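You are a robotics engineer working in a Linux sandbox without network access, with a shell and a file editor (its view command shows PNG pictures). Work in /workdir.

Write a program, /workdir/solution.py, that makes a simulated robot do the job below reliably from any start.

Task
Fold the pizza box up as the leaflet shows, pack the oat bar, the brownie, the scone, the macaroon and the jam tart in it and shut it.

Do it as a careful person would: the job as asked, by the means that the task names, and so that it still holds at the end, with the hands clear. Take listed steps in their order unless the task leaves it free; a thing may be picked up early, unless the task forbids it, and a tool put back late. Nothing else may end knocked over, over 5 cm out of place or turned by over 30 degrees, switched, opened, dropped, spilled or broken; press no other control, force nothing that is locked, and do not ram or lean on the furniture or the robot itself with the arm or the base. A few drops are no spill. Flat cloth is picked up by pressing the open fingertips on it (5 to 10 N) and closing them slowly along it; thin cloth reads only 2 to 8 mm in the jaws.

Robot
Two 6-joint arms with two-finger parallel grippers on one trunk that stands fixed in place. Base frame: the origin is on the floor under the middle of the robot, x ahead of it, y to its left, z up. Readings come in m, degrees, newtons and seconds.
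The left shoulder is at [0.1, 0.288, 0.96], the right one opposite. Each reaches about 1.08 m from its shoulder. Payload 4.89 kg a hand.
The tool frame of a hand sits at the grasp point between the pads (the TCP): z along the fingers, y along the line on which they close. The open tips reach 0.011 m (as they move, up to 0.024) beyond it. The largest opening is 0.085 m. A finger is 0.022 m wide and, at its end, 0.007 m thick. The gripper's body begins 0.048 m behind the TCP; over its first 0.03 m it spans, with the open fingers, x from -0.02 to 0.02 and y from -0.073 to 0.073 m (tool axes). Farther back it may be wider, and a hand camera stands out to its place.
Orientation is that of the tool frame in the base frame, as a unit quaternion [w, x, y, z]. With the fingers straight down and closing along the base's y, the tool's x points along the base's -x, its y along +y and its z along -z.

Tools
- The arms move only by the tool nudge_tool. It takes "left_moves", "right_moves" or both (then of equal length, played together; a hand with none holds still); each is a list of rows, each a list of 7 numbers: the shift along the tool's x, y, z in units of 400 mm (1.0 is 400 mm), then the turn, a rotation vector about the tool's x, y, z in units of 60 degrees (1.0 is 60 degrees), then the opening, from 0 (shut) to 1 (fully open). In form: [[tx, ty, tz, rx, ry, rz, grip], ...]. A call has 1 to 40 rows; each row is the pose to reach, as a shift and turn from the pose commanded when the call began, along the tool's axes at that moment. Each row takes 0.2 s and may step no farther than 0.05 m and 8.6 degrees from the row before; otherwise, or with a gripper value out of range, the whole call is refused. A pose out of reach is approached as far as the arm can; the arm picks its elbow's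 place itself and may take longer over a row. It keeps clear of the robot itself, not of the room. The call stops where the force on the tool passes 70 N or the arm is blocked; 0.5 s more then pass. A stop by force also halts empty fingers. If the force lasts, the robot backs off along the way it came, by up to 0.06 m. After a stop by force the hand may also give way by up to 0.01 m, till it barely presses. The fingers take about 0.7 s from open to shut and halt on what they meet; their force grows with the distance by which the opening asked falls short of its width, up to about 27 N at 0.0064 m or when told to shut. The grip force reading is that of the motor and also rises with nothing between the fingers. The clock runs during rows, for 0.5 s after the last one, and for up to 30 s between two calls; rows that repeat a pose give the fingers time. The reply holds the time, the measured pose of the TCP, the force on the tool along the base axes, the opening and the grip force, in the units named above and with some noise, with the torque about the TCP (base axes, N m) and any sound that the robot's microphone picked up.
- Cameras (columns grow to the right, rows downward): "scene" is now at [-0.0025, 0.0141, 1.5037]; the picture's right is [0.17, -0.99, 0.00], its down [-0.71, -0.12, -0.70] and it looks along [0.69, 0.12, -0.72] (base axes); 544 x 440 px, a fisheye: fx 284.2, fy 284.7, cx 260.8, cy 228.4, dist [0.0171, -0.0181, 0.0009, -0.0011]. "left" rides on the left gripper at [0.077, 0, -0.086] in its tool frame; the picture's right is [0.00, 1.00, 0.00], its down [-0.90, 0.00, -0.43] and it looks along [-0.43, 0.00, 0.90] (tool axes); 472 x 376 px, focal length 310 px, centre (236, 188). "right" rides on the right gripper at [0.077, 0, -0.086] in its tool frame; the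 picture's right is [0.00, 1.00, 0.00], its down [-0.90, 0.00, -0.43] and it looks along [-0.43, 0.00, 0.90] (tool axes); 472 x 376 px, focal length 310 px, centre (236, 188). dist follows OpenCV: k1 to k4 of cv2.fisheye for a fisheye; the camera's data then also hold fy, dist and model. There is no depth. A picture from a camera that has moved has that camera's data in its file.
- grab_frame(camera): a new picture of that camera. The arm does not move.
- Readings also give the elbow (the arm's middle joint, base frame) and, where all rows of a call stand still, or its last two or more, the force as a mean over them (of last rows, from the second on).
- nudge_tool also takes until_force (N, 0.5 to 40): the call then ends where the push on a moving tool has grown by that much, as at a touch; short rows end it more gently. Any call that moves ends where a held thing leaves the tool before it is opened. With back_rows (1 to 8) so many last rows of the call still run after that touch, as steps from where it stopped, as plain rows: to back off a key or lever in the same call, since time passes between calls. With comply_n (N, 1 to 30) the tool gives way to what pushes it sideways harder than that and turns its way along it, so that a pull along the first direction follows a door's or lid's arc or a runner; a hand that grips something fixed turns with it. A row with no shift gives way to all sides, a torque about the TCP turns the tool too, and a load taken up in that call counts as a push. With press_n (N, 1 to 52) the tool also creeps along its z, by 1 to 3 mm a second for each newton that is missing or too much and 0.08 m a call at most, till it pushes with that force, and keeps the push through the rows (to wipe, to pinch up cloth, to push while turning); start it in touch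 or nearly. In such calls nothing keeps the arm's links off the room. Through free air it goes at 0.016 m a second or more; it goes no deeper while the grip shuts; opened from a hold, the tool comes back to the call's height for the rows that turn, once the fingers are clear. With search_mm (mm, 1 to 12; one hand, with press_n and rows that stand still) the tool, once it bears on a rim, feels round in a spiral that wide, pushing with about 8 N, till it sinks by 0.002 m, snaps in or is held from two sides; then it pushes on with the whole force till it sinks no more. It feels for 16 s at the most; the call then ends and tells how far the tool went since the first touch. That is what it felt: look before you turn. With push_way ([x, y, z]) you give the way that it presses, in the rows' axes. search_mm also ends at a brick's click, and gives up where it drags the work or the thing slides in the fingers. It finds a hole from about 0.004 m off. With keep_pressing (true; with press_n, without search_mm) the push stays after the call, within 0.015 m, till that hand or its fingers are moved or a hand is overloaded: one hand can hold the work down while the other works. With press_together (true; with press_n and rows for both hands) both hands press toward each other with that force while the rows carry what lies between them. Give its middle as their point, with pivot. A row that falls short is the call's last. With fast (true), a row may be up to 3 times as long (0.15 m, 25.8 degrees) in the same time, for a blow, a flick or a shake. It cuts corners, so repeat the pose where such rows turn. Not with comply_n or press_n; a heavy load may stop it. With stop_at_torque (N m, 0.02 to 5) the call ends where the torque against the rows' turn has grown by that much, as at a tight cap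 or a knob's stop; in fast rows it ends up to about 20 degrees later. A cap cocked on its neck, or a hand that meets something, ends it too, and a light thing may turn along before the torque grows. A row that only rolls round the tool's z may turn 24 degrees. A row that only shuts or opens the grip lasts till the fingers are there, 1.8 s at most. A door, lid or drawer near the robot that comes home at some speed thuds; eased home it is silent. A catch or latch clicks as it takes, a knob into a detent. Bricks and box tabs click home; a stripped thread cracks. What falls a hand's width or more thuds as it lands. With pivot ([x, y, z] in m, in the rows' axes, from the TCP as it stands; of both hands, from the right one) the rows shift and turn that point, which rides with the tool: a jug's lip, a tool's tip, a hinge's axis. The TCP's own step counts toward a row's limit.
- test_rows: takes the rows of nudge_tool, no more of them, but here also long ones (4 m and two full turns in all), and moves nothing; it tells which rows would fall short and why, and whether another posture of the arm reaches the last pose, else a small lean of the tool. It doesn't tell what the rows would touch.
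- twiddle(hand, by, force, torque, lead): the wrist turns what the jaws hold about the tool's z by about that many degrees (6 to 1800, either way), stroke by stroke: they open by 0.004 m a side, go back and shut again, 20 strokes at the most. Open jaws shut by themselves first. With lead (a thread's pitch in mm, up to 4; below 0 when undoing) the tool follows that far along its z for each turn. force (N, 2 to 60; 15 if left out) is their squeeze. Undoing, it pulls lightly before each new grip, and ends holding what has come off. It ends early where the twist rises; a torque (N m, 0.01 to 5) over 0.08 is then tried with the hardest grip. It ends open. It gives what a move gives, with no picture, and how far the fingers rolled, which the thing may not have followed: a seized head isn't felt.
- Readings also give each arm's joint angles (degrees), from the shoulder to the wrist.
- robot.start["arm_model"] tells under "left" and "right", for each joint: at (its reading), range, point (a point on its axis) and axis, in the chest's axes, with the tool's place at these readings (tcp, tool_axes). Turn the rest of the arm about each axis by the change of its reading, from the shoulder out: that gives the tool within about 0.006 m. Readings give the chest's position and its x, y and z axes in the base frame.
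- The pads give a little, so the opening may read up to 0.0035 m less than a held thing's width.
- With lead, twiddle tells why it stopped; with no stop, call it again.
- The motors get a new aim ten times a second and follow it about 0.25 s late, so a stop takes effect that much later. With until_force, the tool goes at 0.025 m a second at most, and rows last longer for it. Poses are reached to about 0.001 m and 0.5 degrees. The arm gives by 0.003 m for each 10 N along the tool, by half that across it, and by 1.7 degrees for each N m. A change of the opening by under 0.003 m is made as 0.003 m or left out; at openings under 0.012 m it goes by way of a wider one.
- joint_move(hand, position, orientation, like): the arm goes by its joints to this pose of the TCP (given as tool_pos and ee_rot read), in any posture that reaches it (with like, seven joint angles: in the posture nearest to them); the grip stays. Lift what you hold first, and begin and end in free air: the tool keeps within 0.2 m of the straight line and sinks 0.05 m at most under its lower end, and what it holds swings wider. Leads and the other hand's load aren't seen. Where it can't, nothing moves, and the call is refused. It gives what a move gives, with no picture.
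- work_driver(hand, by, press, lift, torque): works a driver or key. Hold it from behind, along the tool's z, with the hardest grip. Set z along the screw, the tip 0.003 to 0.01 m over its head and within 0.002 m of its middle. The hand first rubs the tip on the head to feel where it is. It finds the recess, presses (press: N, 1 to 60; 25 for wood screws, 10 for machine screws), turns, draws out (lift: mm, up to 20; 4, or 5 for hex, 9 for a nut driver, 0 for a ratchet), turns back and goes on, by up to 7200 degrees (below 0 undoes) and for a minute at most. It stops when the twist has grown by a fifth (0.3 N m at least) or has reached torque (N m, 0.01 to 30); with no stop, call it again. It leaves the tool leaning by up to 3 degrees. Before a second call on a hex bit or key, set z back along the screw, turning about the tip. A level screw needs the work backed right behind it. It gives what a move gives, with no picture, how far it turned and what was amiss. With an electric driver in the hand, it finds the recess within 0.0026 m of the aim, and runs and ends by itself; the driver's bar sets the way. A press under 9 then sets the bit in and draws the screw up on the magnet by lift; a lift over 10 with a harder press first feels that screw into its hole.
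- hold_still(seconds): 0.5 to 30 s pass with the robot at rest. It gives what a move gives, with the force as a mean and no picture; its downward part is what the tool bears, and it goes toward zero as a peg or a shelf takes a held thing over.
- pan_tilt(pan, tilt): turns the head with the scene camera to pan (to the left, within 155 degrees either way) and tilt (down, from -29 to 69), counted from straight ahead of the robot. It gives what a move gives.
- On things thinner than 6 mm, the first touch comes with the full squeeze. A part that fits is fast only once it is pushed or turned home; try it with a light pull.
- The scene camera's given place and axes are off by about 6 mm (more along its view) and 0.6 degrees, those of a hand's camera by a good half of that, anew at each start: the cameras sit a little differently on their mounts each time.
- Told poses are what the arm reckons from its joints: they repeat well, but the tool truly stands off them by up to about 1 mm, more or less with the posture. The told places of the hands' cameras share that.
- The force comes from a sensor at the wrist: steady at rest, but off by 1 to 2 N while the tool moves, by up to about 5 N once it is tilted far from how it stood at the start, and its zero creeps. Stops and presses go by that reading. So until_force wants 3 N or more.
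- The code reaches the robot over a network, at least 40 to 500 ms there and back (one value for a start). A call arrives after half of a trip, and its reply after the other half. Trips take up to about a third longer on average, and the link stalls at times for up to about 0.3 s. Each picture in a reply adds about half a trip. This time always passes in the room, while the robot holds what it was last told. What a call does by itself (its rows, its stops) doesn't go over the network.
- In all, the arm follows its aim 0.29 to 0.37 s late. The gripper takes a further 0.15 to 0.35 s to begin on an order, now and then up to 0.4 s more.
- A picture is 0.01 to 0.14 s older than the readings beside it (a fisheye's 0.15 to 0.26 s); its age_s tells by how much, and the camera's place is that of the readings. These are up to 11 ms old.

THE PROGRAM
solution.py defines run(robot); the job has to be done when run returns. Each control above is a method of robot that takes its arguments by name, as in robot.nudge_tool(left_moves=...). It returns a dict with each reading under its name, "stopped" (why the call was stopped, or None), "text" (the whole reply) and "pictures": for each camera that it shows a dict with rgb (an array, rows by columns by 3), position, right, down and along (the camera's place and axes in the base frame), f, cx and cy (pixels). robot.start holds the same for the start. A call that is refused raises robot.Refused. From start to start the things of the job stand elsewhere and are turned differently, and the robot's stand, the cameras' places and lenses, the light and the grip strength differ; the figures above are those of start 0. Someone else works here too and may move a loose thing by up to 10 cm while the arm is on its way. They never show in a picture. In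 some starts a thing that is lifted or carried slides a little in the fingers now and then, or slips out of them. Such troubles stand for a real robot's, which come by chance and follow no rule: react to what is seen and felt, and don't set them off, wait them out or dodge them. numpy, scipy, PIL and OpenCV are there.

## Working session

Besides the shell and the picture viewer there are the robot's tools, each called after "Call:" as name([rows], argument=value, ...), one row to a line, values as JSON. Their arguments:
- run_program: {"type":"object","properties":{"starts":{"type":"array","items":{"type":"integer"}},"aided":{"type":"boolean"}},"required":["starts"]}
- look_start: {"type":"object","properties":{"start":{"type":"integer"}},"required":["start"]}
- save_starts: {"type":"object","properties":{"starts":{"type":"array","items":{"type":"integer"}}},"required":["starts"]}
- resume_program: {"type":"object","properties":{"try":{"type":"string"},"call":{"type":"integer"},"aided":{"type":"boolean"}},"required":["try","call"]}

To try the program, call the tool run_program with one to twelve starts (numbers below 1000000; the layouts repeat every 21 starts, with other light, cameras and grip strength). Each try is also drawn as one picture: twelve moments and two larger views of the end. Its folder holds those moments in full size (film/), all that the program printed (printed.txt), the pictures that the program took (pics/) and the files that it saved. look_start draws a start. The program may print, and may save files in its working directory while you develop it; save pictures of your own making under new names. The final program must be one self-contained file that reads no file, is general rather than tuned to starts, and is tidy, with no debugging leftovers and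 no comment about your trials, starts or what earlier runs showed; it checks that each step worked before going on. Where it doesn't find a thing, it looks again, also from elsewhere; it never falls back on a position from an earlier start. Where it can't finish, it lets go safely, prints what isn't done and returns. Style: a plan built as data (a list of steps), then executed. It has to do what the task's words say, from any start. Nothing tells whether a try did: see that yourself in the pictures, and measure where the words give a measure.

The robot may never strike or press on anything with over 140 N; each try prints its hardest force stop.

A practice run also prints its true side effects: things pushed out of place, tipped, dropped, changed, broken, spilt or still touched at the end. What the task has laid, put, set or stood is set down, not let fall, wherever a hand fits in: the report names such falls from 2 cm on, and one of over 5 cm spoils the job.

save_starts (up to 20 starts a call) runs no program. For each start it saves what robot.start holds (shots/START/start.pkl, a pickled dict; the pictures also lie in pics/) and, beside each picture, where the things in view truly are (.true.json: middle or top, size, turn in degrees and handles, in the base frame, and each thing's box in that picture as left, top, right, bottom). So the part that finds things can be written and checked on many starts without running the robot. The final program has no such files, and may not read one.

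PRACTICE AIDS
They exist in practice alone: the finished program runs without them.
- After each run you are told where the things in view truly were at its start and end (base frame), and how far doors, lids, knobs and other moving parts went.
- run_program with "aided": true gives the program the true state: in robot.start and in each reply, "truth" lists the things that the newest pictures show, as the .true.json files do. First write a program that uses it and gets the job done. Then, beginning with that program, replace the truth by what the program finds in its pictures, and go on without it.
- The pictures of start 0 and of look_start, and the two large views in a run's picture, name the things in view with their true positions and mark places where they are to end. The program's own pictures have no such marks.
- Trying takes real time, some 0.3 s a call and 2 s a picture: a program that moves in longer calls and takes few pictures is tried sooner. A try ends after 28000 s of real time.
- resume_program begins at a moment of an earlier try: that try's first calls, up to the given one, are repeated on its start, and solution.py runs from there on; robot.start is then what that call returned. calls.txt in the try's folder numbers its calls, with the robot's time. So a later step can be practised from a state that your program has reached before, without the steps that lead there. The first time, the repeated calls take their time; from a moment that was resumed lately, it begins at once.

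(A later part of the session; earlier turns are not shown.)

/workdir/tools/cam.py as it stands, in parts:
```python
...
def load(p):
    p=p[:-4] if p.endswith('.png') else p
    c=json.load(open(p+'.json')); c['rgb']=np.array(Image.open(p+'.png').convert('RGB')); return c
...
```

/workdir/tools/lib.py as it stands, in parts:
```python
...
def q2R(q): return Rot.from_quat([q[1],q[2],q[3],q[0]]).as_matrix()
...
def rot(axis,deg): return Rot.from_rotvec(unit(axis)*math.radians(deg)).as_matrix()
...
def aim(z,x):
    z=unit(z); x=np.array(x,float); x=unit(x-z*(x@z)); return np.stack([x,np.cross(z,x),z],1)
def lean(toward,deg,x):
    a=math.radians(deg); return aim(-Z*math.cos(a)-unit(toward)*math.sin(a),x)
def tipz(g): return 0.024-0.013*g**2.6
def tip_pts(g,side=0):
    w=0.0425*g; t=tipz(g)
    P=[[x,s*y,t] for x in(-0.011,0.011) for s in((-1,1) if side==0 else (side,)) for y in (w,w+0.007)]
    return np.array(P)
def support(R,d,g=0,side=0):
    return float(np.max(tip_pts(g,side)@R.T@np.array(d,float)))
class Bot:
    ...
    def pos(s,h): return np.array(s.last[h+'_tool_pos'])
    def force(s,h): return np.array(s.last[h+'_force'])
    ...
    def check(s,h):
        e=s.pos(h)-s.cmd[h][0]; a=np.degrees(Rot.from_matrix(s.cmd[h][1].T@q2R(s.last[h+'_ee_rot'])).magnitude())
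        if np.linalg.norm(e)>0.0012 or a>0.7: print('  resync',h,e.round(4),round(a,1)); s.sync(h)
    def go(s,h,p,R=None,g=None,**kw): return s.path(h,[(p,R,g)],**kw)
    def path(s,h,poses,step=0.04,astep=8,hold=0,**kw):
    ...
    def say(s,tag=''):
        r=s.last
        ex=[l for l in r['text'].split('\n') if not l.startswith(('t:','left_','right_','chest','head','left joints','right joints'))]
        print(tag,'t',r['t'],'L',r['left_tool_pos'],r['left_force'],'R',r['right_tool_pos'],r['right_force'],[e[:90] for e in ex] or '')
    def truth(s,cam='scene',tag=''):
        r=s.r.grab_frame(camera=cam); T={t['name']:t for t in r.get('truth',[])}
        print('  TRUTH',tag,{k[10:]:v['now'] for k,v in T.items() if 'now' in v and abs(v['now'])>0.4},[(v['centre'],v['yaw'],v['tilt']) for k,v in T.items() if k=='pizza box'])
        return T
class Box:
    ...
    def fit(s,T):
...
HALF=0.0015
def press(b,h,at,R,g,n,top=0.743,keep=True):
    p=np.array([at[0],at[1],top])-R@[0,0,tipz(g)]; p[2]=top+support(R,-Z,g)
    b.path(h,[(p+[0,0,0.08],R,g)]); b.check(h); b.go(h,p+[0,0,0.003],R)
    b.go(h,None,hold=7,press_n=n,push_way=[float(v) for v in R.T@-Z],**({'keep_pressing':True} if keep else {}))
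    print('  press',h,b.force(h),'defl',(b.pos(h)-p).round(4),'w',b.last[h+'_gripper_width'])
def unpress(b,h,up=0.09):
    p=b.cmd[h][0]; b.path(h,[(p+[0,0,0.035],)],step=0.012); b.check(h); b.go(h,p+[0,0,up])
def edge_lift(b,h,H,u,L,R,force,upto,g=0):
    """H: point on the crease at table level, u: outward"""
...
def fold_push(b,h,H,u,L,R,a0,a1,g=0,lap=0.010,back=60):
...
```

```bash
cd /workdir; cat runs/014_start10/printed.txt | cut -c1-170; sed -n '/^def run/,$p' runs/014_start10/solution.py; sed -n 43,70p runs/014_start10/calls.txt | tr '\n' ';'; cat runs/015_start10/printed.txt | cut -c1-120
```

```text
70 t 72.8 L [0.7925, 0.0347, 0.762] [0.2, 2.6, 35.9] R [0.6454, -0.006, 0.7915] [-4.5, -1.1, -2.9] 
  TRUTH held {'right side': 72.4} [([0.771, 0.004, 0.741], -178.0, 0)]
back t 75.7 L [0.7928, 0.0346, 0.7619] [1.6, 1.6, 35.9] R [0.624, -0.0059, 0.768] [-0.6, -0.8, 1.2] 
  TRUTH released {'right side': 36.7} [([0.771, 0.004, 0.741], -178.0, 0)]
90 t 80.5 L [0.7927, 0.0345, 0.7619] [1.4, 1.7, 35.7] R [0.6579, -0.0056, 0.7948] [-5.2, -1.3, -2.2] 
  TRUTH held {'right side': 88.0} [([0.771, 0.004, 0.741], -178.0, 0)]
back t 82.7 L [0.7928, 0.0345, 0.7619] [1.7, 2.0, 35.2] R [0.6298, -0.0061, 0.7798] [-1.4, -0.9, 0.4] 
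  TRUTH released {'right side': 50.1} [([0.771, 0.004, 0.741], -178.0, 0)]
110 t 87.5 L [0.7927, 0.0345, 0.7619] [1.3, 2.0, 35.3] R [0.6701, -0.0052, 0.7935] [-5.7, -0.3, 1.4] 
  TRUTH held {'right side': 103.6} [([0.771, 0.004, 0.741], -178.0, 0)]
back t 89.7 L [0.7928, 0.0345, 0.7619] [1.5, 1.6, 35.4] R [0.6397, -0.0061, 0.7891] [-1.9, -1.2, 0.9] 
  TRUTH released {'right side': 65.3} [([0.771, 0.004, 0.741], -178.0, 0)]
120 t 94.2 L [0.7927, 0.0345, 0.7619] [1.6, 1.9, 35.8] R [0.6767, -0.0055, 0.7915] [-5.2, 0.8, 2.9] 
  TRUTH held {'right side': 113.8} [([0.771, 0.004, 0.741], -178.0, 0)]
back t 96.4 L [0.7928, 0.0345, 0.7619] [1.5, 1.9, 35.5] R [0.6463, -0.0059, 0.7918] [-1.0, -0.8, 0.9] 
  TRUTH released {'right side': 72.7} [([0.771, 0.004, 0.741], -178.0, 0)]
130 t 100.8 L [0.7927, 0.0345, 0.7619] [1.5, 1.7, 35.7] R [0.6827, -0.0057, 0.7882] [-3.7, 1.1, 4.7] 
  TRUTH held {'right side': 124.3} [([0.771, 0.004, 0.741], -178.0, 0)]
back t 103.0 L [0.7928, 0.0345, 0.7619] [1.2, 1.6, 35.5] R [0.652, -0.0059, 0.7935] [-1.1, -1.6, 0.8] 
  TRUTH released {'right side': 80.5} [([0.771, 0.004, 0.741], -178.0, 0)]
140 t 107.4 L [0.7927, 0.0345, 0.7619] [1.6, 1.7, 35.3] R [0.6879, -0.0054, 0.7841] [-4.3, 1.8, 4.8] 
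  TRUTH held {'right side': 134.6, 'right back ear': -0.7, 'right front ear': -0.7} [([0.771, 0.004, 0.741], -178.0, 0)]
back t 109.6 L [0.7928, 0.0345, 0.7619] [1.3, 1.9, 35.7] R [0.6589, -0.0058, 0.7953] [-0.7, -0.8, 0.0] 
  TRUTH released {'right side': 89.2, 'right back ear': -0.8, 'right front ear': -0.8} [([0.771, 0.004, 0.741], -178.0, 0)]
150 t 114.1 L [0.7927, 0.0345, 0.7619] [1.4, 1.7, 35.3] R [0.6907, -0.0057, 0.7809] [-7.4, -0.5, 9.8] 
  TRUTH held {'right side': 141.3, 'right back ear': -13.6, 'right front ear': -13.7} [([0.771, 0.004, 0.741], -178.0, 0)]
back t 116.3 L [0.7928, 0.0345, 0.7619] [1.3, 1.9, 35.3] R [0.6653, -0.0057, 0.794] [-0.7, -1.1, 0.6] 
  TRUTH released {'right side': 97.1, 'right back ear': -0.9, 'right front ear': -0.9} [([0.771, 0.004, 0.741], -178.0, 0)]
  TRUTH later {'right side': 97.1, 'right back ear': -0.9, 'right front ear': -0.9} [([0.771, 0.004, 0.741], -178.0, 0)]
def run(robot):
    b=Bot(robot); b.grip={'left':0.7,'right':0}
    C=np.array([0.771,0.004,0.74]); L=0.049
    Y=rot([0,0,1],90)@DOWN
    s=1 if (Y@[0,1,0])[0]>0 else -1
    R=rot([0,1,0],-35)@Y; g=0; tip=np.array([0,s*0.007,0.024])
    off=R@tip
    H=C+[-0.0915,-0.01,0.0015]
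    def at(a,r=0.038):
        a=math.radians(a); return H+[-r*math.cos(a)-0.0015*math.sin(a),0,r*math.sin(a)-0.0015*math.cos(a)]-off
    b.go('right',at(25)+[-0.04,0,0.03],R)
    b.go('right',at(25)+[-0.02,0,0.0],R)
    a0=25
    for a in (70,90,110,120,130,140,150):
        b.path('right',[(at(x),) for x in np.arange(a0,a+1,5)]+[(at(a),)]*3,step=0.01); b.say(a)
        b.truth(tag='held')
        a0=a-55
        b.path('right',[(at(x),) for x in np.arange(a,a0,-10)],step=0.01); b.say('back')
        b.truth(tag='released')
    robot.hold_still(seconds=20); b.truth(tag='later')
    robot.grab_frame(camera='right');robot.grab_frame(camera='left')
43 67.5 s nudge_tool;44 69.1 s nudge_tool;45 72.8 s nudge_tool;46 73.0 s grab_frame;47 75.7 s nudge_tool;48 75.8 s grab_frame;49 80.5 s nudge_tool;50 80.7 s grab_frame;51 82.7 s nudge_tool;52 82.9 s grab_frame;53 87.5 s nudge_tool;54 87.7 s grab_frame;55 89.7 s nudge_tool;56 89.9 s grab_frame;57 94.2 s nudge_tool;58 94.3 s grab_frame;59 96.4 s nudge_tool;60 96.5 s grab_frame;61 100.8 s nudge_tool;62 101.0 s grab_frame;63 103.0 s nudge_tool;64 103.2 s grab_frame;65 107.4 s nudge_tool;66 107.6 s grab_frame;67 109.6 s nudge_tool;68 109.8 s grab_frame;69 114.1 s nudge_tool;70 114.2 s grab_frame;zero [-1.1, -0.9, 1.2]
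F [-5.5, -1.6, 9.9]
  TRUTH held {'right side': 90.4} [([0.771, 0.004, 0.741], -178.0, 0)]
  TRUTH released {'right side': 37.4} [([0.771, 0.004, 0.741], -178.0, 0)]
F [-4.7, -1.9, 0.2]
F [-4.4, -1.5, 0.5]
F [-4.6, -1.1, -0.4]
F [-4.6, -1.0, 0.1]
F [-4.7, -0.3, 0.1]
  TRUTH held {'right side': 91.6} [([0.771, 0.004, 0.741], -178.0, 0)]
  TRUTH released {'right side': 53.2} [([0.771, 0.004, 0.741], -178.0, 0)]
F [-4.5, -0.9, -0.2]
F after wait [-4.6, -1.0, 0.1]
  TRUTH held {'right side': 92.6} [([0.771, 0.004, 0.741], -178.0, 0)]
  TRUTH released {'right side': 53.8} [([0.771, 0.004, 0.741], -178.0, 0)]
55 [-2.9, 0.1, 0.0]
  TRUTH  {'right side': 61.3} [([0.771, 0.004, 0.741], -178.0, 0)]
65 [-2.8, -1.2, -0.4]
  TRUTH  {'right side': 68.7} [([0.771, 0.004, 0.741], -178.0, 0)]
75 [-3.2, 0.4, -1.3]
  TRUTH  {'right side': 76.2} [([0.771, 0.004, 0.741], -178.0, 0)]
85 [-3.6, -0.1, -0.9]
  TRUTH  {'right side': 84.2} [([0.771, 0.004, 0.741], -178.0, 0)]
95 [-4.5, -0.9, -0.4]
  TRUTH  {'right side': 92.0} [([0.771, 0.004, 0.741], -178.0, 0)]
[1.7, -0.2, 0.6]
  TRUTH unfold {'right side': 33.6} [([0.771, 0.004, 0.741], -178.0, 0)]
[0.8, -0.2, 1.0]
  TRUTH unfold {'right side': 16.4} [([0.771, 0.004, 0.741], -178.0, 0)]
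[-1.0, 0.0, 2.0]
  TRUTH unfold {'right side': 3.7} [([0.771, 0.004, 0.741], -178.0, 0)]
  TRUTH released {'right side': 20.0} [([0.771, 0.004, 0.741], -178.0, 0)]
```

```bash
cd /workdir; sed -n 20,34p runs/018_start10/calls.txt | tr '\n' ';'; cat > tools/e1.py <<'E'
def run(robot):
    b=Bot(robot); B=Box([0.6954,0.0028],3.2); b.grip['right']=0; b.grip['left']=0.7
    u=-B.X; R=aim(-Z,-B.Y); H=B(-0.0915,-0.005); L=0.049; lap=0.01; g=0;h='right'
    face=support(R,-u,g); low=support(R,-Z,g); mid=R@[0,0,tipz(g)]; side=np.cross(Z,u); o=-side*(mid@side)+u*face+Z*low
    def at(a):
        c,s=math.cos(math.radians(a)),math.sin(math.radians(a)); d=u*c+Z*s; m=-u*s+Z*c; P=H+Z*HALF-HALF*m+o
        if a<90: P=P+L*d-Z*lap; P[2]=max(P[2],o[2]+H[2]+0.002); return P
        return P+(L-lap)*d
    print(b.pos(h)-at(136)); b.cmd[h]=(at(136),R)
    for a in (125,115,105,95,85,75,65):
        b.go(h,at(a),hold=2); print(a,b.force(h)); b.truth()
    for k in range(2):
        b.path(h,[(at(a),) for a in np.linspace(70,136,14)],hold=2); b.truth(tag='held')
        b.path(h,[(at(a),) for a in range(130,69,-10)]); b.truth(tag='rel')
E
cat tools/lib.py tools/e1.py > solution.py
```

```text
20 39.3 s nudge_tool;21 40.7 s nudge_tool;22 45.2 s nudge_tool;23 45.4 s grab_frame;24 46.6 s nudge_tool;25 46.8 s grab_frame;26 48.3 s nudge_tool;27 54.2 s nudge_tool;28 54.4 s grab_frame;29 57.1 s nudge_tool;30 57.2 s grab_frame;31 59.0 s nudge_tool;32 60.4 s nudge_tool;33 61.8 s nudge_tool;34 62.9 s nudge_tool;
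```

Call:
resume_program(try="018_start10", call=28, aided=true)

```text
start 10: the program ran to its end; ended at 80 s after 22 calls; force stops 0; side effects: bake box is still touched; bake box right side is still touched; picture: runs/019_start10/film.png
truly, at the start (base frame, m): pizza box middle [0.763, 0.003, 0.741], turned -180.0 degrees; oat bar middle [0.866, 0.435, 0.76], turned -18.0 degrees; pizza box inside top [0.763, 0.001, 0.743], turned -180.0 degrees; brownie middle [0.769, 0.458, 0.762], turned -98.0 degrees; scone middle [0.883, 0.345, 0.763], turned -84.0 degrees; macaroon middle [0.797, 0.363, 0.763], turned 166.0 degrees; jam tart middle [0.712, 0.386, 0.76], turned 166.0 degrees; pizza box right back ear middle [0.648, -0.119, 0.741], turned to 0.0 degrees (shut 90.0, open 0.0); pizza box right side middle [0.647, 0.002, 0.741], turned to 0.0 degrees (shut 90.0, open 0.0); pizza box right lid wing middle [0.658, -0.24, 0.741], turned to 0.0 degrees (shut 90.0, open 0.0); pizza box back wall middle [0.764, -0.119, 0.741], turned to -0.0 degrees (shut 90.0, open 0.0); pizza box right front ear middle [0.646, 0.124, 0.741], turned to -0.0 degrees (shut 90.0, open 0.0); pizza box lid middle [0.765, -0.236, 0.741], turned to 0.0 degrees (shut 90.0, open 0.0); pizza box front wall middle [0.763, 0.124, 0.741], turned to -0.0 degrees (shut 90.0, open 0.0); serving board middle [0.807, 0.406, 0.745], turned -104.0 degrees
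truly, at the end (base frame, m): pizza box middle [0.696, 0.003, 0.741], turned -177.0 degrees; oat bar middle [0.866, 0.435, 0.76], turned -18.0 degrees; pizza box inside top [0.696, 0.001, 0.743], turned -177.0 degrees; brownie middle [0.769, 0.458, 0.762], turned -98.0 degrees; scone middle [0.883, 0.345, 0.763], turned -84.0 degrees; macaroon middle [0.797, 0.363, 0.763], turned 166.0 degrees; jam tart middle [0.712, 0.386, 0.76], turned 166.0 degrees; pizza box right side middle [0.598, -0.002, 0.766], turned to 75.5 degrees (shut 90.0, open 0.0); pizza box left side middle [0.812, 0.009, 0.742], turned to 0.5 degrees (shut 90.0, open 0.0); pizza box front wall middle [0.689, 0.125, 0.742], turned to 0.1 degrees (shut 90.0, open 0.0); pizza box right back ear middle [0.605, -0.123, 0.766], turned to 0.1 degrees (shut 90.0, open 0.0); pizza box right front ear middle [0.591, 0.12, 0.766], turned to 0.1 degrees (shut 90.0, open 0.0); pizza box wall top middle [0.687, 0.153, 0.742], turned to -0.0 degrees (shut 90.0, open 0.0); pizza box left front ear middle [0.805, 0.132, 0.742], turned to 0.3 degrees (shut 90.0, open 0.0); pizza box back wall middle [0.702, -0.119, 0.741], turned to 0.1 degrees (shut 90.0, open 0.0); pizza box inner wall middle [0.686, 0.181, 0.742], turned to -0.0 degrees (shut 90.0, open 0.0)
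truly, parts that move: pizza box right back ear turns from 90 (shut) to 0 (open) degrees: 0 at the start, 0 to 0.4 on the way, 0.1 at the end; pizza box right side turns from 90 (shut) to 0 (open) degrees: 0 at the start, 0 to 131.1 on the way, 75.5 at the end; pizza box right lid wing turns from 90 (shut) to 0 (open) degrees: 0 at the start, 0 to 0 on the way, 0 at the end; pizza box back wall turns from 90 (shut) to 0 (open) degrees: -0 at the start, -0 to 0.1 on the way, 0.1 at the end; pizza box right front ear turns from 90 (shut) to 0 (open) degrees: -0 at the start, -0 to 0.3 on the way, 0.1 at the end; pizza box lid turns from 90 (shut) to 0 (open) degrees: 0 at the start, 0 to 0 on the way, -0 at the end; pizza box front wall turns from 90 (shut) to 0 (open) degrees: -0 at the start, -0 to 0.4 on the way, 0.1 at the end; pizza box lid flap turns from 90 (shut) to 0 (open) degrees: 0 at the start, 0 to 0 on the way, 0 at the end
[-0.00200284  0.00018276  0.00062931]
125 [-1.7  0.9  0.6]
  TRUTH  {'right side': 122.2, 'left side': 0.5} [([0.695, 0.003, 0.741], -177.0, 0)]
115 [-1.9 -0.6  0.7]
  TRUTH  {'right side': 114.0, 'left side': 0.5} [([0.695, 0.003, 0.741], -177.0, 0)]
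105 [-0.9  0.2  1.2]
  TRUTH  {'right side': 106.0, 'left side': 0.5} [([0.695, 0.003, 0.741], -177.0, 0)]
95 [-1.  -0.3  0.7]
  TRUTH  {'right side': 98.4, 'left side': 0.5} [([0.695, 0.003, 0.741], -177.0, 0)]
85 [-1.7 -0.2  1.9]
  TRUTH  {'right side': 90.2, 'left side': 0.5} [([0.695, 0.003, 0.741], -177.0, 0)]
75 [-0.7 -0.3  0.6]
  TRUTH  {'right side': 80.3, 'left side': 0.5} [([0.695, 0.003, 0.741], -177.0, 0)]
65 [0.3 0.1 0.2]
  TRUTH  {'right side': 71.4, 'left side': 0.5} [([0.695, 0.003, 0.741], -177.0, 0)]
  TRUTH held {'right side': 131.1, 'left side': 0.5} [([0.695, 0.003, 0.741], -177.0, 0)]
  TRUTH rel {'right side': 75.7, 'left side': 0.5} [([0.696, 0.003, 0.741], -177.0, 0)]
  TRUTH held {'right side': 130.9, 'left side': 0.5} [([0.696, 0.003, 0.741], -177.0, 0)]
  TRUTH rel {'right side': 75.4, 'left side': 0.5} [([0.696, 0.003, 0.741], -177.0, 0)]
```

```bash
cd /workdir; cat >> tools/lib.py <<'E'
def dm(u,w,a):
    c,s=math.cos(math.radians(a)),math.sin(math.radians(a)); return u*c+w*s,-u*s+w*c
def ear(b,h,B,sx,sy,R,a1=132,r=0.036,z=0.038,lean_=2):
    H=B(sx*(0.0915+z*math.tan(math.radians(lean_))),sy*0.0925,z); u=B.Y*sy; w=-B.X*sx
    P=np.vstack([tip_pts(0),[[x,y,0.012] for x in(-0.008,0.008) for y in(-0.0155,0.0155)]])@R.T; t=R@[0,0,0.024]; P=P-t
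    def at(a):
        d,m=dm(u,w,a); return H+r*d-(HALF+np.max(P@m))*m-t
    b.path(h,[(at(0)-w*0.01+Z*0.05,R,0)]); b.check(h)
    b.path(h,[(at(0)-w*0.01,R)]+[(at(a),) for a in np.linspace(0,a1,18)],step=0.02,hold=1); f=b.force(h)
    b.path(h,[(at(a),) for a in np.linspace(a1,70,8)]+[(at(70)+Z*0.05,)]); print('  ear',sx,sy,f,b.force(h))
E
cat > tools/e1.py <<'E'
def run(robot):
    b=Bot(robot); B=Box([0.6948,0.0028],3.0); b.grip['right']=0; b.grip['left']=0.7
    press(b,'left',B(0,0.02),lean(B.Y,40,-B.Y),0.7,30)
    R=aim(-Z,-B.X)
    for s in (1,-1):
        u=B.X*s
        b.path('right',[(B(s*0.135,-0.05,0.15),R)]); b.check('right')
        at=fold_push(b,'right',B(s*0.0915,-0.05),u,0.049,R,62,137); b.truth(tag='held')
        b.path('right',[(at(a),) for a in range(130,69,-10)]+[(at(70)+Z*0.08,)]); B.fit(b.truth(tag='rel'))
    for s in (-1,1):
        ear(b,'right',B,s,-1,R); b.truth()
    b.go('right',B(0,-0.25,0.16)); unpress(b,'left',0.13); b.go('left',B(0,0.25,0.16),aim(-Z,-B.X),0)
    press(b,'right',B(0,-0.02),lean(-B.Y,35,B.Y),0.7,30)
    for s in (-1,1):
        ear(b,'left',B,s,1,R); B.fit(b.truth())
    b.truth('right')
    R=aim(-Z,B.Y)
    b.go('left',B(0,0.21,0.13),R)
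    H,o,arc,sq=edge_lift(b,'left',B(0,0.0965),B.Y,0.104,R,10,60); b.say()
    b.truth(tag='held')
    b.go('left',arc(56,sq+0.012),step=0.01); b.check('left'); b.truth(tag='rel'); b.truth('right')
E
cat tools/lib.py tools/e1.py > solution.py
```

```text
(no output)
```

Call:
resume_program(try="018_start10", call=59, aided=true)

```text
start 10: the program ran to its end; ended at 214 s after 53 calls; force stops 0; side effects: bake box is still touched; picture: runs/020_start10/film.png
truly, at the start (base frame, m): pizza box middle [0.763, 0.003, 0.741], turned -180.0 degrees; oat bar middle [0.866, 0.435, 0.76], turned -18.0 degrees; pizza box inside top [0.763, 0.001, 0.743], turned -180.0 degrees; brownie middle [0.769, 0.458, 0.762], turned -98.0 degrees; scone middle [0.883, 0.345, 0.763], turned -84.0 degrees; macaroon middle [0.797, 0.363, 0.763], turned 166.0 degrees; jam tart middle [0.712, 0.386, 0.76], turned 166.0 degrees; pizza box right back ear middle [0.648, -0.119, 0.741], turned to 0.0 degrees (shut 90.0, open 0.0); pizza box right side middle [0.647, 0.002, 0.741], turned to 0.0 degrees (shut 90.0, open 0.0); pizza box right lid wing middle [0.658, -0.24, 0.741], turned to 0.0 degrees (shut 90.0, open 0.0); pizza box back wall middle [0.764, -0.119, 0.741], turned to -0.0 degrees (shut 90.0, open 0.0); pizza box right front ear middle [0.646, 0.124, 0.741], turned to -0.0 degrees (shut 90.0, open 0.0); pizza box lid middle [0.765, -0.236, 0.741], turned to 0.0 degrees (shut 90.0, open 0.0); pizza box front wall middle [0.763, 0.124, 0.741], turned to -0.0 degrees (shut 90.0, open 0.0); serving board middle [0.807, 0.406, 0.745], turned -104.0 degrees
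truly, at the end (base frame, m): pizza box middle [0.697, 0.001, 0.741], turned -176.0 degrees; oat bar middle [0.866, 0.435, 0.76], turned -18.0 degrees; pizza box inside top [0.697, -0.001, 0.743], turned -176.0 degrees; brownie middle [0.769, 0.458, 0.762], turned -98.0 degrees; scone middle [0.883, 0.345, 0.763], turned -84.0 degrees; macaroon middle [0.797, 0.363, 0.763], turned 166.0 degrees; jam tart middle [0.712, 0.386, 0.76], turned 166.0 degrees; pizza box back wall middle [0.705, -0.121, 0.742], turned to 0.2 degrees (shut 90.0, open 0.0); pizza box right side middle [0.6, -0.006, 0.766], turned to 77.0 degrees (shut 90.0, open 0.0); pizza box left side middle [0.796, 0.007, 0.765], turned to 70.2 degrees (shut 90.0, open 0.0); pizza box inner wall middle [0.685, 0.178, 0.743], turned to -1.4 degrees (shut 90.0, open 0.0); pizza box wall top middle [0.687, 0.15, 0.742], turned to 3.2 degrees (shut 90.0, open 0.0); pizza box front wall middle [0.689, 0.122, 0.742], turned to 0.3 degrees (shut 90.0, open 0.0); pizza box right back ear middle [0.607, -0.127, 0.766], turned to -0.3 degrees (shut 90.0, open 0.0); pizza box left back ear middle [0.804, -0.114, 0.765], turned to 0.4 degrees (shut 90.0, open 0.0); pizza box right front ear middle [0.592, 0.117, 0.766], turned to 0.2 degrees (shut 90.0, open 0.0)
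truly, parts that move: pizza box right back ear turns from 90 (shut) to 0 (open) degrees: 0 at the start, -0.3 to 1.5 on the way, -0.3 at the end; pizza box right side turns from 90 (shut) to 0 (open) degrees: 0 at the start, 0 to 131.5 on the way, 77 at the end; pizza box right lid wing turns from 90 (shut) to 0 (open) degrees: 0 at the start, 0 to 0.2 on the way, 0.2 at the end; pizza box back wall turns from 90 (shut) to 0 (open) degrees: -0 at the start, -0 to 0.2 on the way, 0.2 at the end; pizza box right front ear turns from 90 (shut) to 0 (open) degrees: -0 at the start, -0.2 to 0.3 on the way, 0.2 at the end; pizza box lid turns from 90 (shut) to 0 (open) degrees: 0 at the start, -0.2 to 0 on the way, -0.2 at the end; pizza box front wall turns from 90 (shut) to 0 (open) degrees: -0 at the start, -0 to 0.7 on the way, 0.3 at the end; pizza box left side turns from 90 (shut) to 0 (open) degrees: 0.5 at the start, 0.5 to 133.2 on the way, 70.2 at the end
  press left [-4.2  2.4 30.7] defl [ 0.0004 -0.0008 -0.0015] w 0.0628
  pushed [12.7  1.   6.6] [ 0.0041 -0.0002  0.0056]
  TRUTH held {'left side': 124.8, 'right side': 68.4} [([0.695, 0.003, 0.741], -177.0, 0)]
  TRUTH rel {'left side': 70.3, 'right side': 68.4} [([0.695, 0.003, 0.741], -177.0, 0)]
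  box [0.6947 0.003  0.74  ] 3.0
  resync right [-0.0012 -0.0004  0.    ] 0.5
  pushed [-12.7  -2.8  11.5] [-0.0039  0.0008  0.0045]
  TRUTH held {'right side': 126.2, 'left side': 70.2} [([0.695, 0.003, 0.741], -177.0, 0)]
  TRUTH rel {'left side': 70.2, 'right side': 70.6} [([0.695, 0.003, 0.741], -177.0, 0)]
  box [0.6952 0.0033 0.74  ] 3.0
  ear -1 -1 [-0.1  0.  -0.5] [-0.2  0.4 -0.7]
  TRUTH  {'front wall': 0.6, 'right back ear': 1.5, 'left side': 70.2, 'right side': 70.9} [([0.695, 0.003, 0.741], -177.0, 0)]
  resync right [-0.0006  0.0006 -0.0012] 0.6
  ear 1 -1 [-1.1 -0.7 -0.2] [-0.5 -0.1 -0.6]
  TRUTH  {'front wall': 0.7, 'left back ear': 1.4, 'left side': 70.3, 'right side': 70.9, 'right back ear': 1.4} [([0.696, 0.003, 0.741], -177.0, 0)]
  press right [-5.6  0.9 28.7] defl [ 0.0015  0.0003 -0.0026] w 0.064
  ear -1 1 [1.  3.5 5.1] [-0.1  0.2 -0.8]
  TRUTH  {'right side': 131.0, 'left side': 70.2, 'left back ear': 1.4, 'inner wall': 1.2} [([0.696, 0.0, 0.741], -176.0, 0)]
  box [6.962e-01 1.000e-04 7.400e-01] 3.7
  ear 1 1 [-0.1  0.6 -0.4] [ 0.6  0.4 -0.9]
  TRUTH  {'left front ear': 1.1, 'right side': 77.0, 'left side': 70.3, 'inner wall': 1.2} [([0.696, 0.0, 0.741], -176.0, 0)]
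  box [6.964e-01 3.000e-04 7.400e-01] 3.8
  TRUTH  {'left front ear': 1.1, 'right side': 77.0, 'left side': 70.3, 'inner wall': 1.2} [([0.696, 0.0, 0.741], -176.0, 0)]
  edge dz -0.0002 r0 0.1051 re 0.1045 r 0.1 f 12.9
  lifted [ 0.1 -0.1 -1.2] angle 60.0
 t 212.2 L [0.6853, 0.1578, 0.8506] [0.2, 0.2, -1.4] R [0.6993, -0.0296, 0.7618] [-4.6, -4.9, 29.7] 
  TRUTH held {'right side': 77.0, 'left side': 70.2, 'wall top': 3.1, 'inner wall': -1.4} [([0.697, 0.001, 0.741], -176.0, 0)]
  TRUTH rel {'right side': 77.0, 'left side': 70.2, 'inner wall': -1.4, 'wall top': 3.2} [([0.697, 0.001, 0.741], -176.0, 0)]
  TRUTH  {'right side': 77.0, 'left side': 70.2, 'inner wall': -1.4, 'wall top': 3.2} [([0.697, 0.001, 0.741], -176.0, 0)]
```

```bash
cd /workdir; cat > tools/kin.py <<'E'
BASE={'left':np.array([0.06,0.42,0.96]),'right':np.array([0.06,-0.42,0.96])}
SIDE={'left':-1.0,'right':1.0}
def ik(h,p,R):
    """joint angles (deg, 6) and the points shoulder, elbow, wrist1, wrist2, wrist3; None if out of reach"""
    s=SIDE[h]; z=R[:,2]; W=p-0.242*z; d=W-BASE[h]; rho=math.hypot(d[0],d[1])
    if rho<0.2: return None
    a=math.atan2(d[1],d[0])-s*math.asin(0.134/rho); f=np.array([math.cos(a),math.sin(a),0]); n=np.array([-f[1],f[0],0])
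    e=np.cross(z,n); sn=np.linalg.norm(e)
    if sn<0.2: return None
    e/=sn; W2=W-0.1*e; W1=W2-s*0.127*n; r=W1-BASE[h]; x,y=r@f,r[2]; D=math.hypot(x,y)
    c=(D*D-0.425**2-0.392**2)/(2*0.425*0.392)
    if abs(c)>=1: return None
    el=math.acos(c); sh=math.atan2(x,y)-math.atan2(0.392*math.sin(el),0.425+0.392*c)
    t=math.atan2(-e[2],e@f); q=np.degrees([s*a,sh,el,sh+el-t,math.acos(np.clip(-s*(z@n)*-1,-1,1)),s*math.atan2(-R[:,0]@np.cross(-z,e)*-1,-R[:,0]@e)])
    up=0.425*(math.sin(sh)*f+math.cos(sh)*Z)
    return q,np.array([BASE[h]+s*0.138*n,BASE[h]+s*0.138*n+up,BASE[h]+s*0.007*n+up,W1,W2,W])
def hand_balls(g):
    w=0.0425*g; t=tipz(g); B=[(0,0,-0.068,0.028),(0.077,0,-0.086,0.021),(0.052,0,-0.1,0.013),(-0.042,0,-0.088,0.025)]
    B+=[(0,0,z,0.041) for z in(-0.115,-0.15,-0.185,-0.22)]
    for s in(-1,1):
        k=np.array([0,s*(w+0.017),t-0.051]); c=np.array([0,s*(0.055+0.007*g),-0.064-0.024*g])
        B+=[(x,s*(w+0.0035),t-0.004,0.005) for x in(-0.007,0.007)]+[(0,s*(w+0.005),t-0.016,0.011),(0,s*(w+0.008),t-0.033,0.012),(*k,0.018),(*(k+c)/2+[0,s*0.004,0],0.016),(*c,0.014),(0,s*0.022,-0.083,0.026)]
    return np.array(B)
def balls(h,p,R,g):
    k=ik(h,p,R)
    if k is None: return None
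    B=hand_balls(g); B[:,:3]=p+B[:,:3]@R.T; P=k[1]; out=[B]
    for i,j,n,r in((0,1,7,0.06),(1,2,2,0.062),(2,3,9,0.045),(3,4,4,0.045),(4,5,3,0.045)):
        out.append(np.c_[np.linspace(P[i],P[j],n),np.full(n,r)])
    out.append([[*(P[5]-0.02*R[:,2]),0.043],[*(P[4]+0.2*(P[4]-P[5])),0.043]])
    return np.vstack(out)
def gap(A,B): return float(np.min(np.linalg.norm(A[:,None,:3]-B[None,:,:3],axis=2)-A[:,None,3]-B[None,:,3]))
def box_gap(A,c,R,half):
    d=np.abs((A[:,:3]-c)@R)-half
    return float(np.min(np.linalg.norm(np.maximum(d,0),axis=1)+np.minimum(d.max(1),0)-A[:,3]))
E
python - <<'E'
exec(open('/workdir/tools/lib.py').read()); exec(open('/workdir/tools/kin.py').read())
import pickle
for i in (10,14):
    s=pickle.load(open(f'/workdir/shots/{i}/start.pkl','rb'))
    for h in ('left','right'):
        q,P=ik(h,np.array(s[h+'_tool_pos']),q2R(s[h+'_ee_rot'])); print(q.round(1),s[h+'_joint angles'],P[2].round(3),s[h+'_elbow'])
        # POE check with a leaned tool
        m=s['arm_model'][h]; dq=np.array([5,7,0,-9,20,25,-40.]); T=np.eye(4); 
        for k in range(7):
            if k==2: continue
            Rk=rot(m['axis'][k],dq[k]); A=np.eye(4); A[:3,:3]=Rk; A[:3,3]=m['point'][k]-Rk@m['point'][k]; T=T@A
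        p=T[:3,:3]@m['tcp']+T[:3,3]+[0,0,0.96]; R=T[:3,:3]@np.array(m['tool_axes']).T
        print('   ',ik(h,p,R)[0].round(1),(np.array(m['at'])+dq).round(1))
E
```

```text
[-11.  -10.2 112.5 102.4  90.  -11.2] [-11.1, -10.2, 0.0, 112.5, 102.4, 90.0, -11.1] [-0.012  0.399  1.378] [-0.012, 0.399, 1.3779]
    [ -6.1  -3.2 103.6 122.4 115.  -51.1] [ -6.1  -3.2   0.  103.6 122.4 115.  -51.1]
[20.7 12.6 87.2 99.5 90.  20.7] [20.7, 12.6, 0.0, 87.2, 99.5, 90.1, 20.7] [ 0.144 -0.381  1.375] [0.1441, -0.381, 1.3749]
    [ 25.7  19.6  78.2 119.5 115.1 -19.3] [ 25.8  19.6   0.   78.2 119.5 115.1 -19.3]
[ 26.4  32.7  68.6 101.2  89.9  26.4] [26.4, 32.7, 0.0, 68.7, 101.3, 90.0, 26.4] [0.262 0.312 1.318] [0.262, 0.312, 1.3179]
    [ 31.4  39.7  59.7 121.3 115.  -13.6] [ 31.4  39.7   0.   59.7 121.3 115.  -13.6]
[-26.6  -9.8 123.3 113.5  90.  -26.6] [-26.7, -9.8, 0.0, 123.3, 113.5, 90.0, -26.7] [-0.002 -0.381  1.379] [-0.0019, -0.381, 1.3791]
    [-21.7  -2.8 114.3 133.5 115.  -66.7] [-21.7  -2.8   0.  114.3 133.5 115.  -66.7]
```

```bash
cd /workdir; cat >> tools/kin.py <<'E'
PANELS={'base':(None,(0,-0.0965),(0,1),0.193,0.0915),
 'right side':('base',(-0.0915,0),(-1,0),0.049,0.0925),'left side':('base',(0.0915,0),(1,0),0.049,0.0925),
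 'right front ear':('right side',(-0.116,0.0925),(0,1),0.056,0.0235),'left front ear':('left side',(0.116,0.0925),(0,1),0.056,0.0235),
 'right back ear':('right side',(-0.116,-0.0925),(0,-1),0.056,0.0235),'left back ear':('left side',(0.116,-0.0925),(0,-1),0.056,0.0235),
 'front wall':('base',(0,0.0965),(0,1),0.05,0.0915),'wall top':('front wall',(0,0.1465),(0,1),0.006,0.09),'inner wall':('wall top',(0,0.1525),(0,1),0.048,0.089),
 'back wall':('base',(0,-0.0965),(0,-1),0.0505,0.0915),'lid':('back wall',(0,-0.147),(0,-1),0.183,0.087),
 'right lid wing':('lid',(-0.087,-0.24),(-1,0),0.04,0.088),'left lid wing':('lid',(0.087,-0.24),(1,0),0.04,0.088),'lid flap':('lid',(0,-0.33),(0,-1),0.042,0.08)}
def frames(B,ang):
    T={}; out={}
    for k,(par,H,u,L,hw) in PANELS.items():
        H=np.array([*H,HALF]); u=np.array([*u,0.]); R0,t0=T[par] if par else (B.R,B.c)
        Rk=rot(np.cross(u,Z),ang.get(k,0)); T[k]=(R0@Rk,t0+R0@(H-Rk@H)); R,t=T[k]
        out[k]=(t+R@(H+u*L/2),R@np.stack([u,np.cross(Z,u),Z],1),np.array([L/2,hw,HALF]))
    return out
def carton_gap(A,B,ang,skip=()):
    return min((round(box_gap(A,*v),4),k) for k,v in frames(B,ang).items() if k not in skip and v[0][2]>0.7425)
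E
cat > /tmp/t.py <<'E'
exec(open('/workdir/tools/lib.py').read()); exec(open('/workdir/tools/kin.py').read())
B=Box([0.695,0.003],3)
def hp(at,R,g):
    p=at-R@[0,0,tipz(g)]; p[2]=0.743+support(R,-Z,g); return p
for g in (0.5,0.7):
 for off in (0,0.015,0.03):
  for s,n in ((-1,'right side'),(1,'left side')):
    R=lean(B.Y,40,-B.Y); A=balls('left',hp(B(-s*off,0.01),R,g),R,g)
    o=[]
    for yw in (-0.005,-0.04):
      for xs in (-1,1):
        Rw=aim(-Z,xs*B.X); W=balls('right',B(s*(0.062+0.011),yw,0.028+0.024),Rw,0); o.append(round(gap(A,W),3))
    print(g,off,s,carton_gap(A,B,{n:135,'right side':88} if s>0 else {n:135}),o)
E
python /tmp/t.py
```

```text
0.5 0 -1 (0.0045, 'right side') [-0.006, -0.016, 0.022, 0.019]
0.5 0 1 (0.0045, 'left side') [-0.016, -0.006, 0.019, 0.022]
0.5 0.015 -1 (0.0174, 'right side') [0.007, -0.014, 0.03, 0.019]
0.5 0.015 1 (0.0134, 'right side') [-0.014, 0.007, 0.019, 0.03]
0.5 0.03 -1 (0.0303, 'right side') [0.02, -0.005, 0.04, 0.024]
0.5 0.03 1 (0.003, 'right side') [-0.005, 0.02, 0.024, 0.04]
0.7 0 -1 (-0.0017, 'right side') [-0.007, -0.018, 0.02, 0.017]
0.7 0 1 (-0.0017, 'left side') [-0.018, -0.007, 0.017, 0.02]
0.7 0.015 -1 (0.0098, 'right side') [0.006, -0.016, 0.028, 0.017]
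0.7 0.015 1 (0.0098, 'left side') [-0.016, 0.006, 0.017, 0.028]
0.7 0.03 -1 (0.0235, 'right side') [0.019, -0.007, 0.038, 0.022]
0.7 0.03 1 (-0.0031, 'right side') [-0.007, 0.019, 0.022, 0.038]
```

```bash
cd /workdir; cat > tools/e1.py <<'E'
def run(robot):
    b=Bot(robot); B=Box([0.6948,0.0028],3.0); b.grip['right']=0; b.grip['left']=0.7
    R=aim(-Z,-B.X)
    for s in (1,-1):
        u=B.X*s
        press(b,'left',B(-s*0.015,0.01),lean(B.Y,40,-B.Y),0.5,30)
        b.path('right',[(B(s*0.135,-0.045,0.15),R)]); b.check('right')
        at=fold_push(b,'right',B(s*0.0915,-0.045),u,0.049,R,62,138); b.truth(tag='held')
        b.path('right',[(at(a),) for a in range(130,69,-10)]+[(at(70)+Z*0.08,)]); B.fit(b.truth(tag='rel'))
        b.go('right',B(s*0.1,-0.12,0.15))
        if s>0: unpress(b,'left',0.04)
    for s in (-1,1):
        ear(b,'right',B,s,-1,R); b.truth()
    b.go('right',B(0,-0.25,0.16)); unpress(b,'left',0.13); b.go('left',B(0,0.25,0.16),aim(-Z,-B.X),0)
    press(b,'right',B(0,-0.01),lean(-B.Y,30,B.Y),0.5,40)
    for s in (-1,1):
        ear(b,'left',B,s,1,R); B.fit(b.truth())
    b.truth('right')
    R=aim(-Z,B.Y)
    b.go('left',B(0,0.21,0.13),R)
    H,o,arc,sq=edge_lift(b,'left',B(0,0.1495),B.Y,0.051,R,15,55); b.say()
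    b.truth(tag='held')
    b.go('left',arc(50,sq+0.014),step=0.005); b.check('left'); b.truth(tag='rel'); b.truth('right')
E
cat tools/lib.py tools/kin.py tools/e1.py > solution.py
```

```text
(no output)
```

Call:
resume_program(try="018_start10", call=59, aided=true)

```text
start 10: the program ran to its end; ended at 225 s after 60 calls; force stops 0; side effects: bake box is still touched; picture: runs/021_start10/film.png
truly, at the start (base frame, m): pizza box middle [0.763, 0.003, 0.741], turned -180.0 degrees; oat bar middle [0.866, 0.435, 0.76], turned -18.0 degrees; pizza box inside top [0.763, 0.001, 0.743], turned -180.0 degrees; brownie middle [0.769, 0.458, 0.762], turned -98.0 degrees; scone middle [0.883, 0.345, 0.763], turned -84.0 degrees; macaroon middle [0.797, 0.363, 0.763], turned 166.0 degrees; jam tart middle [0.712, 0.386, 0.76], turned 166.0 degrees; pizza box right back ear middle [0.648, -0.119, 0.741], turned to 0.0 degrees (shut 90.0, open 0.0); pizza box right side middle [0.647, 0.002, 0.741], turned to 0.0 degrees (shut 90.0, open 0.0); pizza box right lid wing middle [0.658, -0.24, 0.741], turned to 0.0 degrees (shut 90.0, open 0.0); pizza box back wall middle [0.764, -0.119, 0.741], turned to -0.0 degrees (shut 90.0, open 0.0); pizza box right front ear middle [0.646, 0.124, 0.741], turned to -0.0 degrees (shut 90.0, open 0.0); pizza box lid middle [0.765, -0.236, 0.741], turned to 0.0 degrees (shut 90.0, open 0.0); pizza box front wall middle [0.763, 0.124, 0.741], turned to -0.0 degrees (shut 90.0, open 0.0); serving board middle [0.807, 0.406, 0.745], turned -104.0 degrees
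truly, at the end (base frame, m): pizza box middle [0.699, -0.001, 0.741], turned -178.0 degrees; oat bar middle [0.866, 0.435, 0.76], turned -18.0 degrees; pizza box inside top [0.699, -0.003, 0.743], turned -178.0 degrees; brownie middle [0.769, 0.458, 0.762], turned -98.0 degrees; macaroon middle [0.797, 0.363, 0.763], turned 166.0 degrees; jam tart middle [0.712, 0.386, 0.76], turned 166.0 degrees; pizza box inner wall middle [0.691, 0.175, 0.751], turned to 18.5 degrees (shut 90.0, open 0.0); pizza box wall top middle [0.692, 0.149, 0.742], turned to 1.9 degrees (shut 90.0, open 0.0); pizza box right side middle [0.601, -0.005, 0.766], turned to 75.7 degrees (shut 90.0, open 0.0); pizza box left side middle [0.796, 0.003, 0.766], turned to 75.4 degrees (shut 90.0, open 0.0); pizza box back wall middle [0.704, -0.123, 0.742], turned to 0.2 degrees (shut 90.0, open 0.0); pizza box front wall middle [0.693, 0.121, 0.742], turned to 0.6 degrees (shut 90.0, open 0.0); pizza box right front ear middle [0.596, 0.117, 0.766], turned to 1.2 degrees (shut 90.0, open 0.0); pizza box left front ear middle [0.791, 0.126, 0.766], turned to 0.1 degrees (shut 90.0, open 0.0); pizza box right back ear middle [0.606, -0.126, 0.766], turned to -0.2 degrees (shut 90.0, open 0.0); pizza box left back ear middle [0.802, -0.118, 0.766], turned to -0.2 degrees (shut 90.0, open 0.0)
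truly, parts that move: pizza box right back ear turns from 90 (shut) to 0 (open) degrees: 0 at the start, -0.2 to 0.9 on the way, -0.2 at the end; pizza box right side turns from 90 (shut) to 0 (open) degrees: 0 at the start, 0 to 134.1 on the way, 75.7 at the end; pizza box right lid wing turns from 90 (shut) to 0 (open) degrees: 0 at the start, 0 to 0.2 on the way, 0.2 at the end; pizza box back wall turns from 90 (shut) to 0 (open) degrees: -0 at the start, -0 to 0.2 on the way, 0.2 at the end; pizza box right front ear turns from 90 (shut) to 0 (open) degrees: -0 at the start, -0.5 to 1.3 on the way, 1.2 at the end; pizza box lid turns from 90 (shut) to 0 (open) degrees: 0 at the start, -0.2 to 0 on the way, -0.2 at the end; pizza box front wall turns from 90 (shut) to 0 (open) degrees: -0 at the start, -0 to 0.7 on the way, 0.6 at the end; pizza box left back ear turns from 90 (shut) to 0 (open) degrees: -0.1 at the start, -0.2 to 0.6 on the way, -0.2 at the end
press left [-2.7  0.4 28.5] defl [ 0.0005 -0.0006 -0.001 ] w 0.0448
  resync right [-0.0006 -0.0005  0.001 ] 0.4
  pushed [ 2.5 -1.2  3.9] [ 0.0003 -0.0006  0.0017]
  TRUTH held {'left side': 134.3, 'right side': 68.4} [([0.695, 0.003, 0.741], -177.0, 0)]
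  TRUTH rel {'right side': 68.4, 'left side': 74.3} [([0.695, 0.003, 0.741], -177.0, 0)]
  box [0.6947 0.003  0.74  ] 3.0
  press left [-4.2 -0.2 29.4] defl [ 0.0011 -0.0002 -0.001 ] w 0.0448
  pushed [-3.4 -0.1  2.6] [-0.0004  0.0006  0.0023]
  TRUTH held {'right side': 134.1, 'left side': 74.3} [([0.695, 0.003, 0.741], -177.0, 0)]
  TRUTH rel {'left side': 74.3, 'right side': 73.6} [([0.695, 0.003, 0.741], -177.0, 0)]
  box [0.695  0.0031 0.74  ] 3.1
  resync right [-0.0005  0.0006  0.001 ] 0.2
  ear -1 -1 [ 0.2 -0.7 -0.5] [ 0.3  0.  -0.3]
  TRUTH  {'left side': 74.2, 'right back ear': 0.9, 'front wall': 0.7, 'right side': 73.6, 'right front ear': -0.5} [([0.695, 0.003, 0.741], -177.0, 0)]
  ear 1 -1 [-0.1 -0.7 -0.6] [-0.2 -0.1  0. ]
  TRUTH  {'left side': 74.3, 'left back ear': 0.6, 'front wall': 0.6, 'right side': 73.6, 'right front ear': -0.5, 'right back ear': 0.9} [([0.695, 0.003, 0.741], -177.0, 0)]
  press right [-7.5 -0.4 39.4] defl [ 0.0014 -0.0003 -0.0023] w 0.0467
  ear -1 1 [1.2 3.  4.9] [ 0.2 -0.3 -0.5]
  TRUTH  {'right front ear': 1.3, 'left side': 74.2, 'right side': 75.8, 'inner wall': 1.1, 'left back ear': 0.6} [([0.696, 0.001, 0.741], -176.0, 0)]
  box [6.963e-01 6.000e-04 7.400e-01] 3.6
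  ear 1 1 [0.2 2.3 4.6] [ 0.2 -0.1 -0.7]
  TRUTH  {'left side': 75.5, 'right side': 75.7, 'inner wall': 1.2, 'right front ear': 1.3} [([0.698, -0.001, 0.741], -178.0, 0)]
  box [ 0.6984 -0.0012  0.74  ] 2.6
  TRUTH  {'left side': 75.5, 'right side': 75.7, 'inner wall': 1.2, 'right front ear': 1.3} [([0.698, -0.001, 0.741], -178.0, 0)]
  edge dz -0.0002 r0 0.052 re 0.0515 r 0.0466 f 13.5
  lifted [-0.5  6.2  2.6] angle 54.7
 t 222.6 L [0.6905, 0.1877, 0.8038] [0.3, 5.8, 1.7] R [0.6991, -0.0213, 0.7645] [-5.6, -7.4, 38.5] 
  TRUTH held {'inner wall': 44.4, 'wall top': 15.5, 'right side': 75.7, 'left side': 75.4, 'right front ear': 1.2} [([0.699, -0.001, 0.741], -178.0, 0)]
  TRUTH rel {'inner wall': 18.5, 'wall top': 1.9, 'right side': 75.7, 'left side': 75.4, 'front wall': 0.6, 'right front ear': 1.2} [([0.699, -0.001, 0.741], -178.0, 0)]
  TRUTH  {'inner wall': 18.5, 'wall top': 1.9, 'right side': 75.7, 'left side': 75.4, 'front wall': 0.6, 'right front ear': 1.2} [([0.699, -0.001, 0.741], -178.0, 0)]
```

```bash
cd /workdir; tail -3 runs/021_start10/calls.txt; python - <<'E'
s=open('tools/lib.py').read()
a=s.index('def ear(')
s=s[:a]+'''def ear_path(B,sx,sy,R,side,r=0.034,z=0.036):
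    up,inw=dm(B.X*sx,Z,side); H=B(sx*0.0915,sy*0.0925,HALF)+up*z; u=B.Y*sy
    P=np.vstack([tip_pts(0),[[x,y,0.012] for x in(-0.011,0.011) for y in(-0.007,0.007)],[[x,y,0.012] for x in(-0.008,0.008) for y in(-0.0155,0.0155)]])@R.T; t=R@[0,0,0.024]; P=P-t
    def at(a):
        d,m=dm(u,inw,a); return H+r*d-(HALF+np.max(P@m))*m-t
    return at
def ear(b,h,B,sx,sy,R,side,a1=150,back=50):
    at=ear_path(B,sx,sy,R,side); out=B.X*sx
    b.path(h,[(at(0)+out*0.012+Z*0.06,R,0)]); b.check(h)
    b.path(h,[(at(0)+out*0.012,R)]+[(at(a),) for a in np.linspace(0,a1,18)],step=0.02,hold=1); f=b.force(h); b.truth(tag='held')
    b.path(h,[(at(a),) for a in np.linspace(a1,back,10)]+[(at(back)+Z*0.05,)]); print('  ear',sx,sy,f,b.force(h))
'''
open('tools/lib.py','w').write(s)
E
cat > tools/e1.py <<'E'
def run(robot):
    b=Bot(robot); B=Box([0.699,-0.001],2.3); b.grip['right']=0.5; b.grip['left']=0
    R=aim(-Z,-B.X); h='left'
    b.path(h,[(b.pos(h)+Z*0.08,),(B(-0.135,0.05,0.15),R)]); b.check(h)
    for a1 in (145,155,165):
        at=fold_push(b,h,B(-0.0915,0.05),-B.X,0.049,R,65,a1); b.truth(tag='held')
        b.path(h,[(at(a),) for a in range(a1,59,-8)],hold=1); print(b.force(h)); b.truth(tag='rel')
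    b.path(h,[(at(60)+Z*0.08,),(B(0.12,0.13,0.14),)])
    for a1 in (135,160,178):
        ear(b,h,B,1,1,R,75,a1); b.truth(tag='rel')
E
cat tools/lib.py tools/kin.py tools/e1.py > solution.py
```

```text
117 224.4 s nudge_tool
118 224.5 s grab_frame
119 224.8 s grab_frame
```

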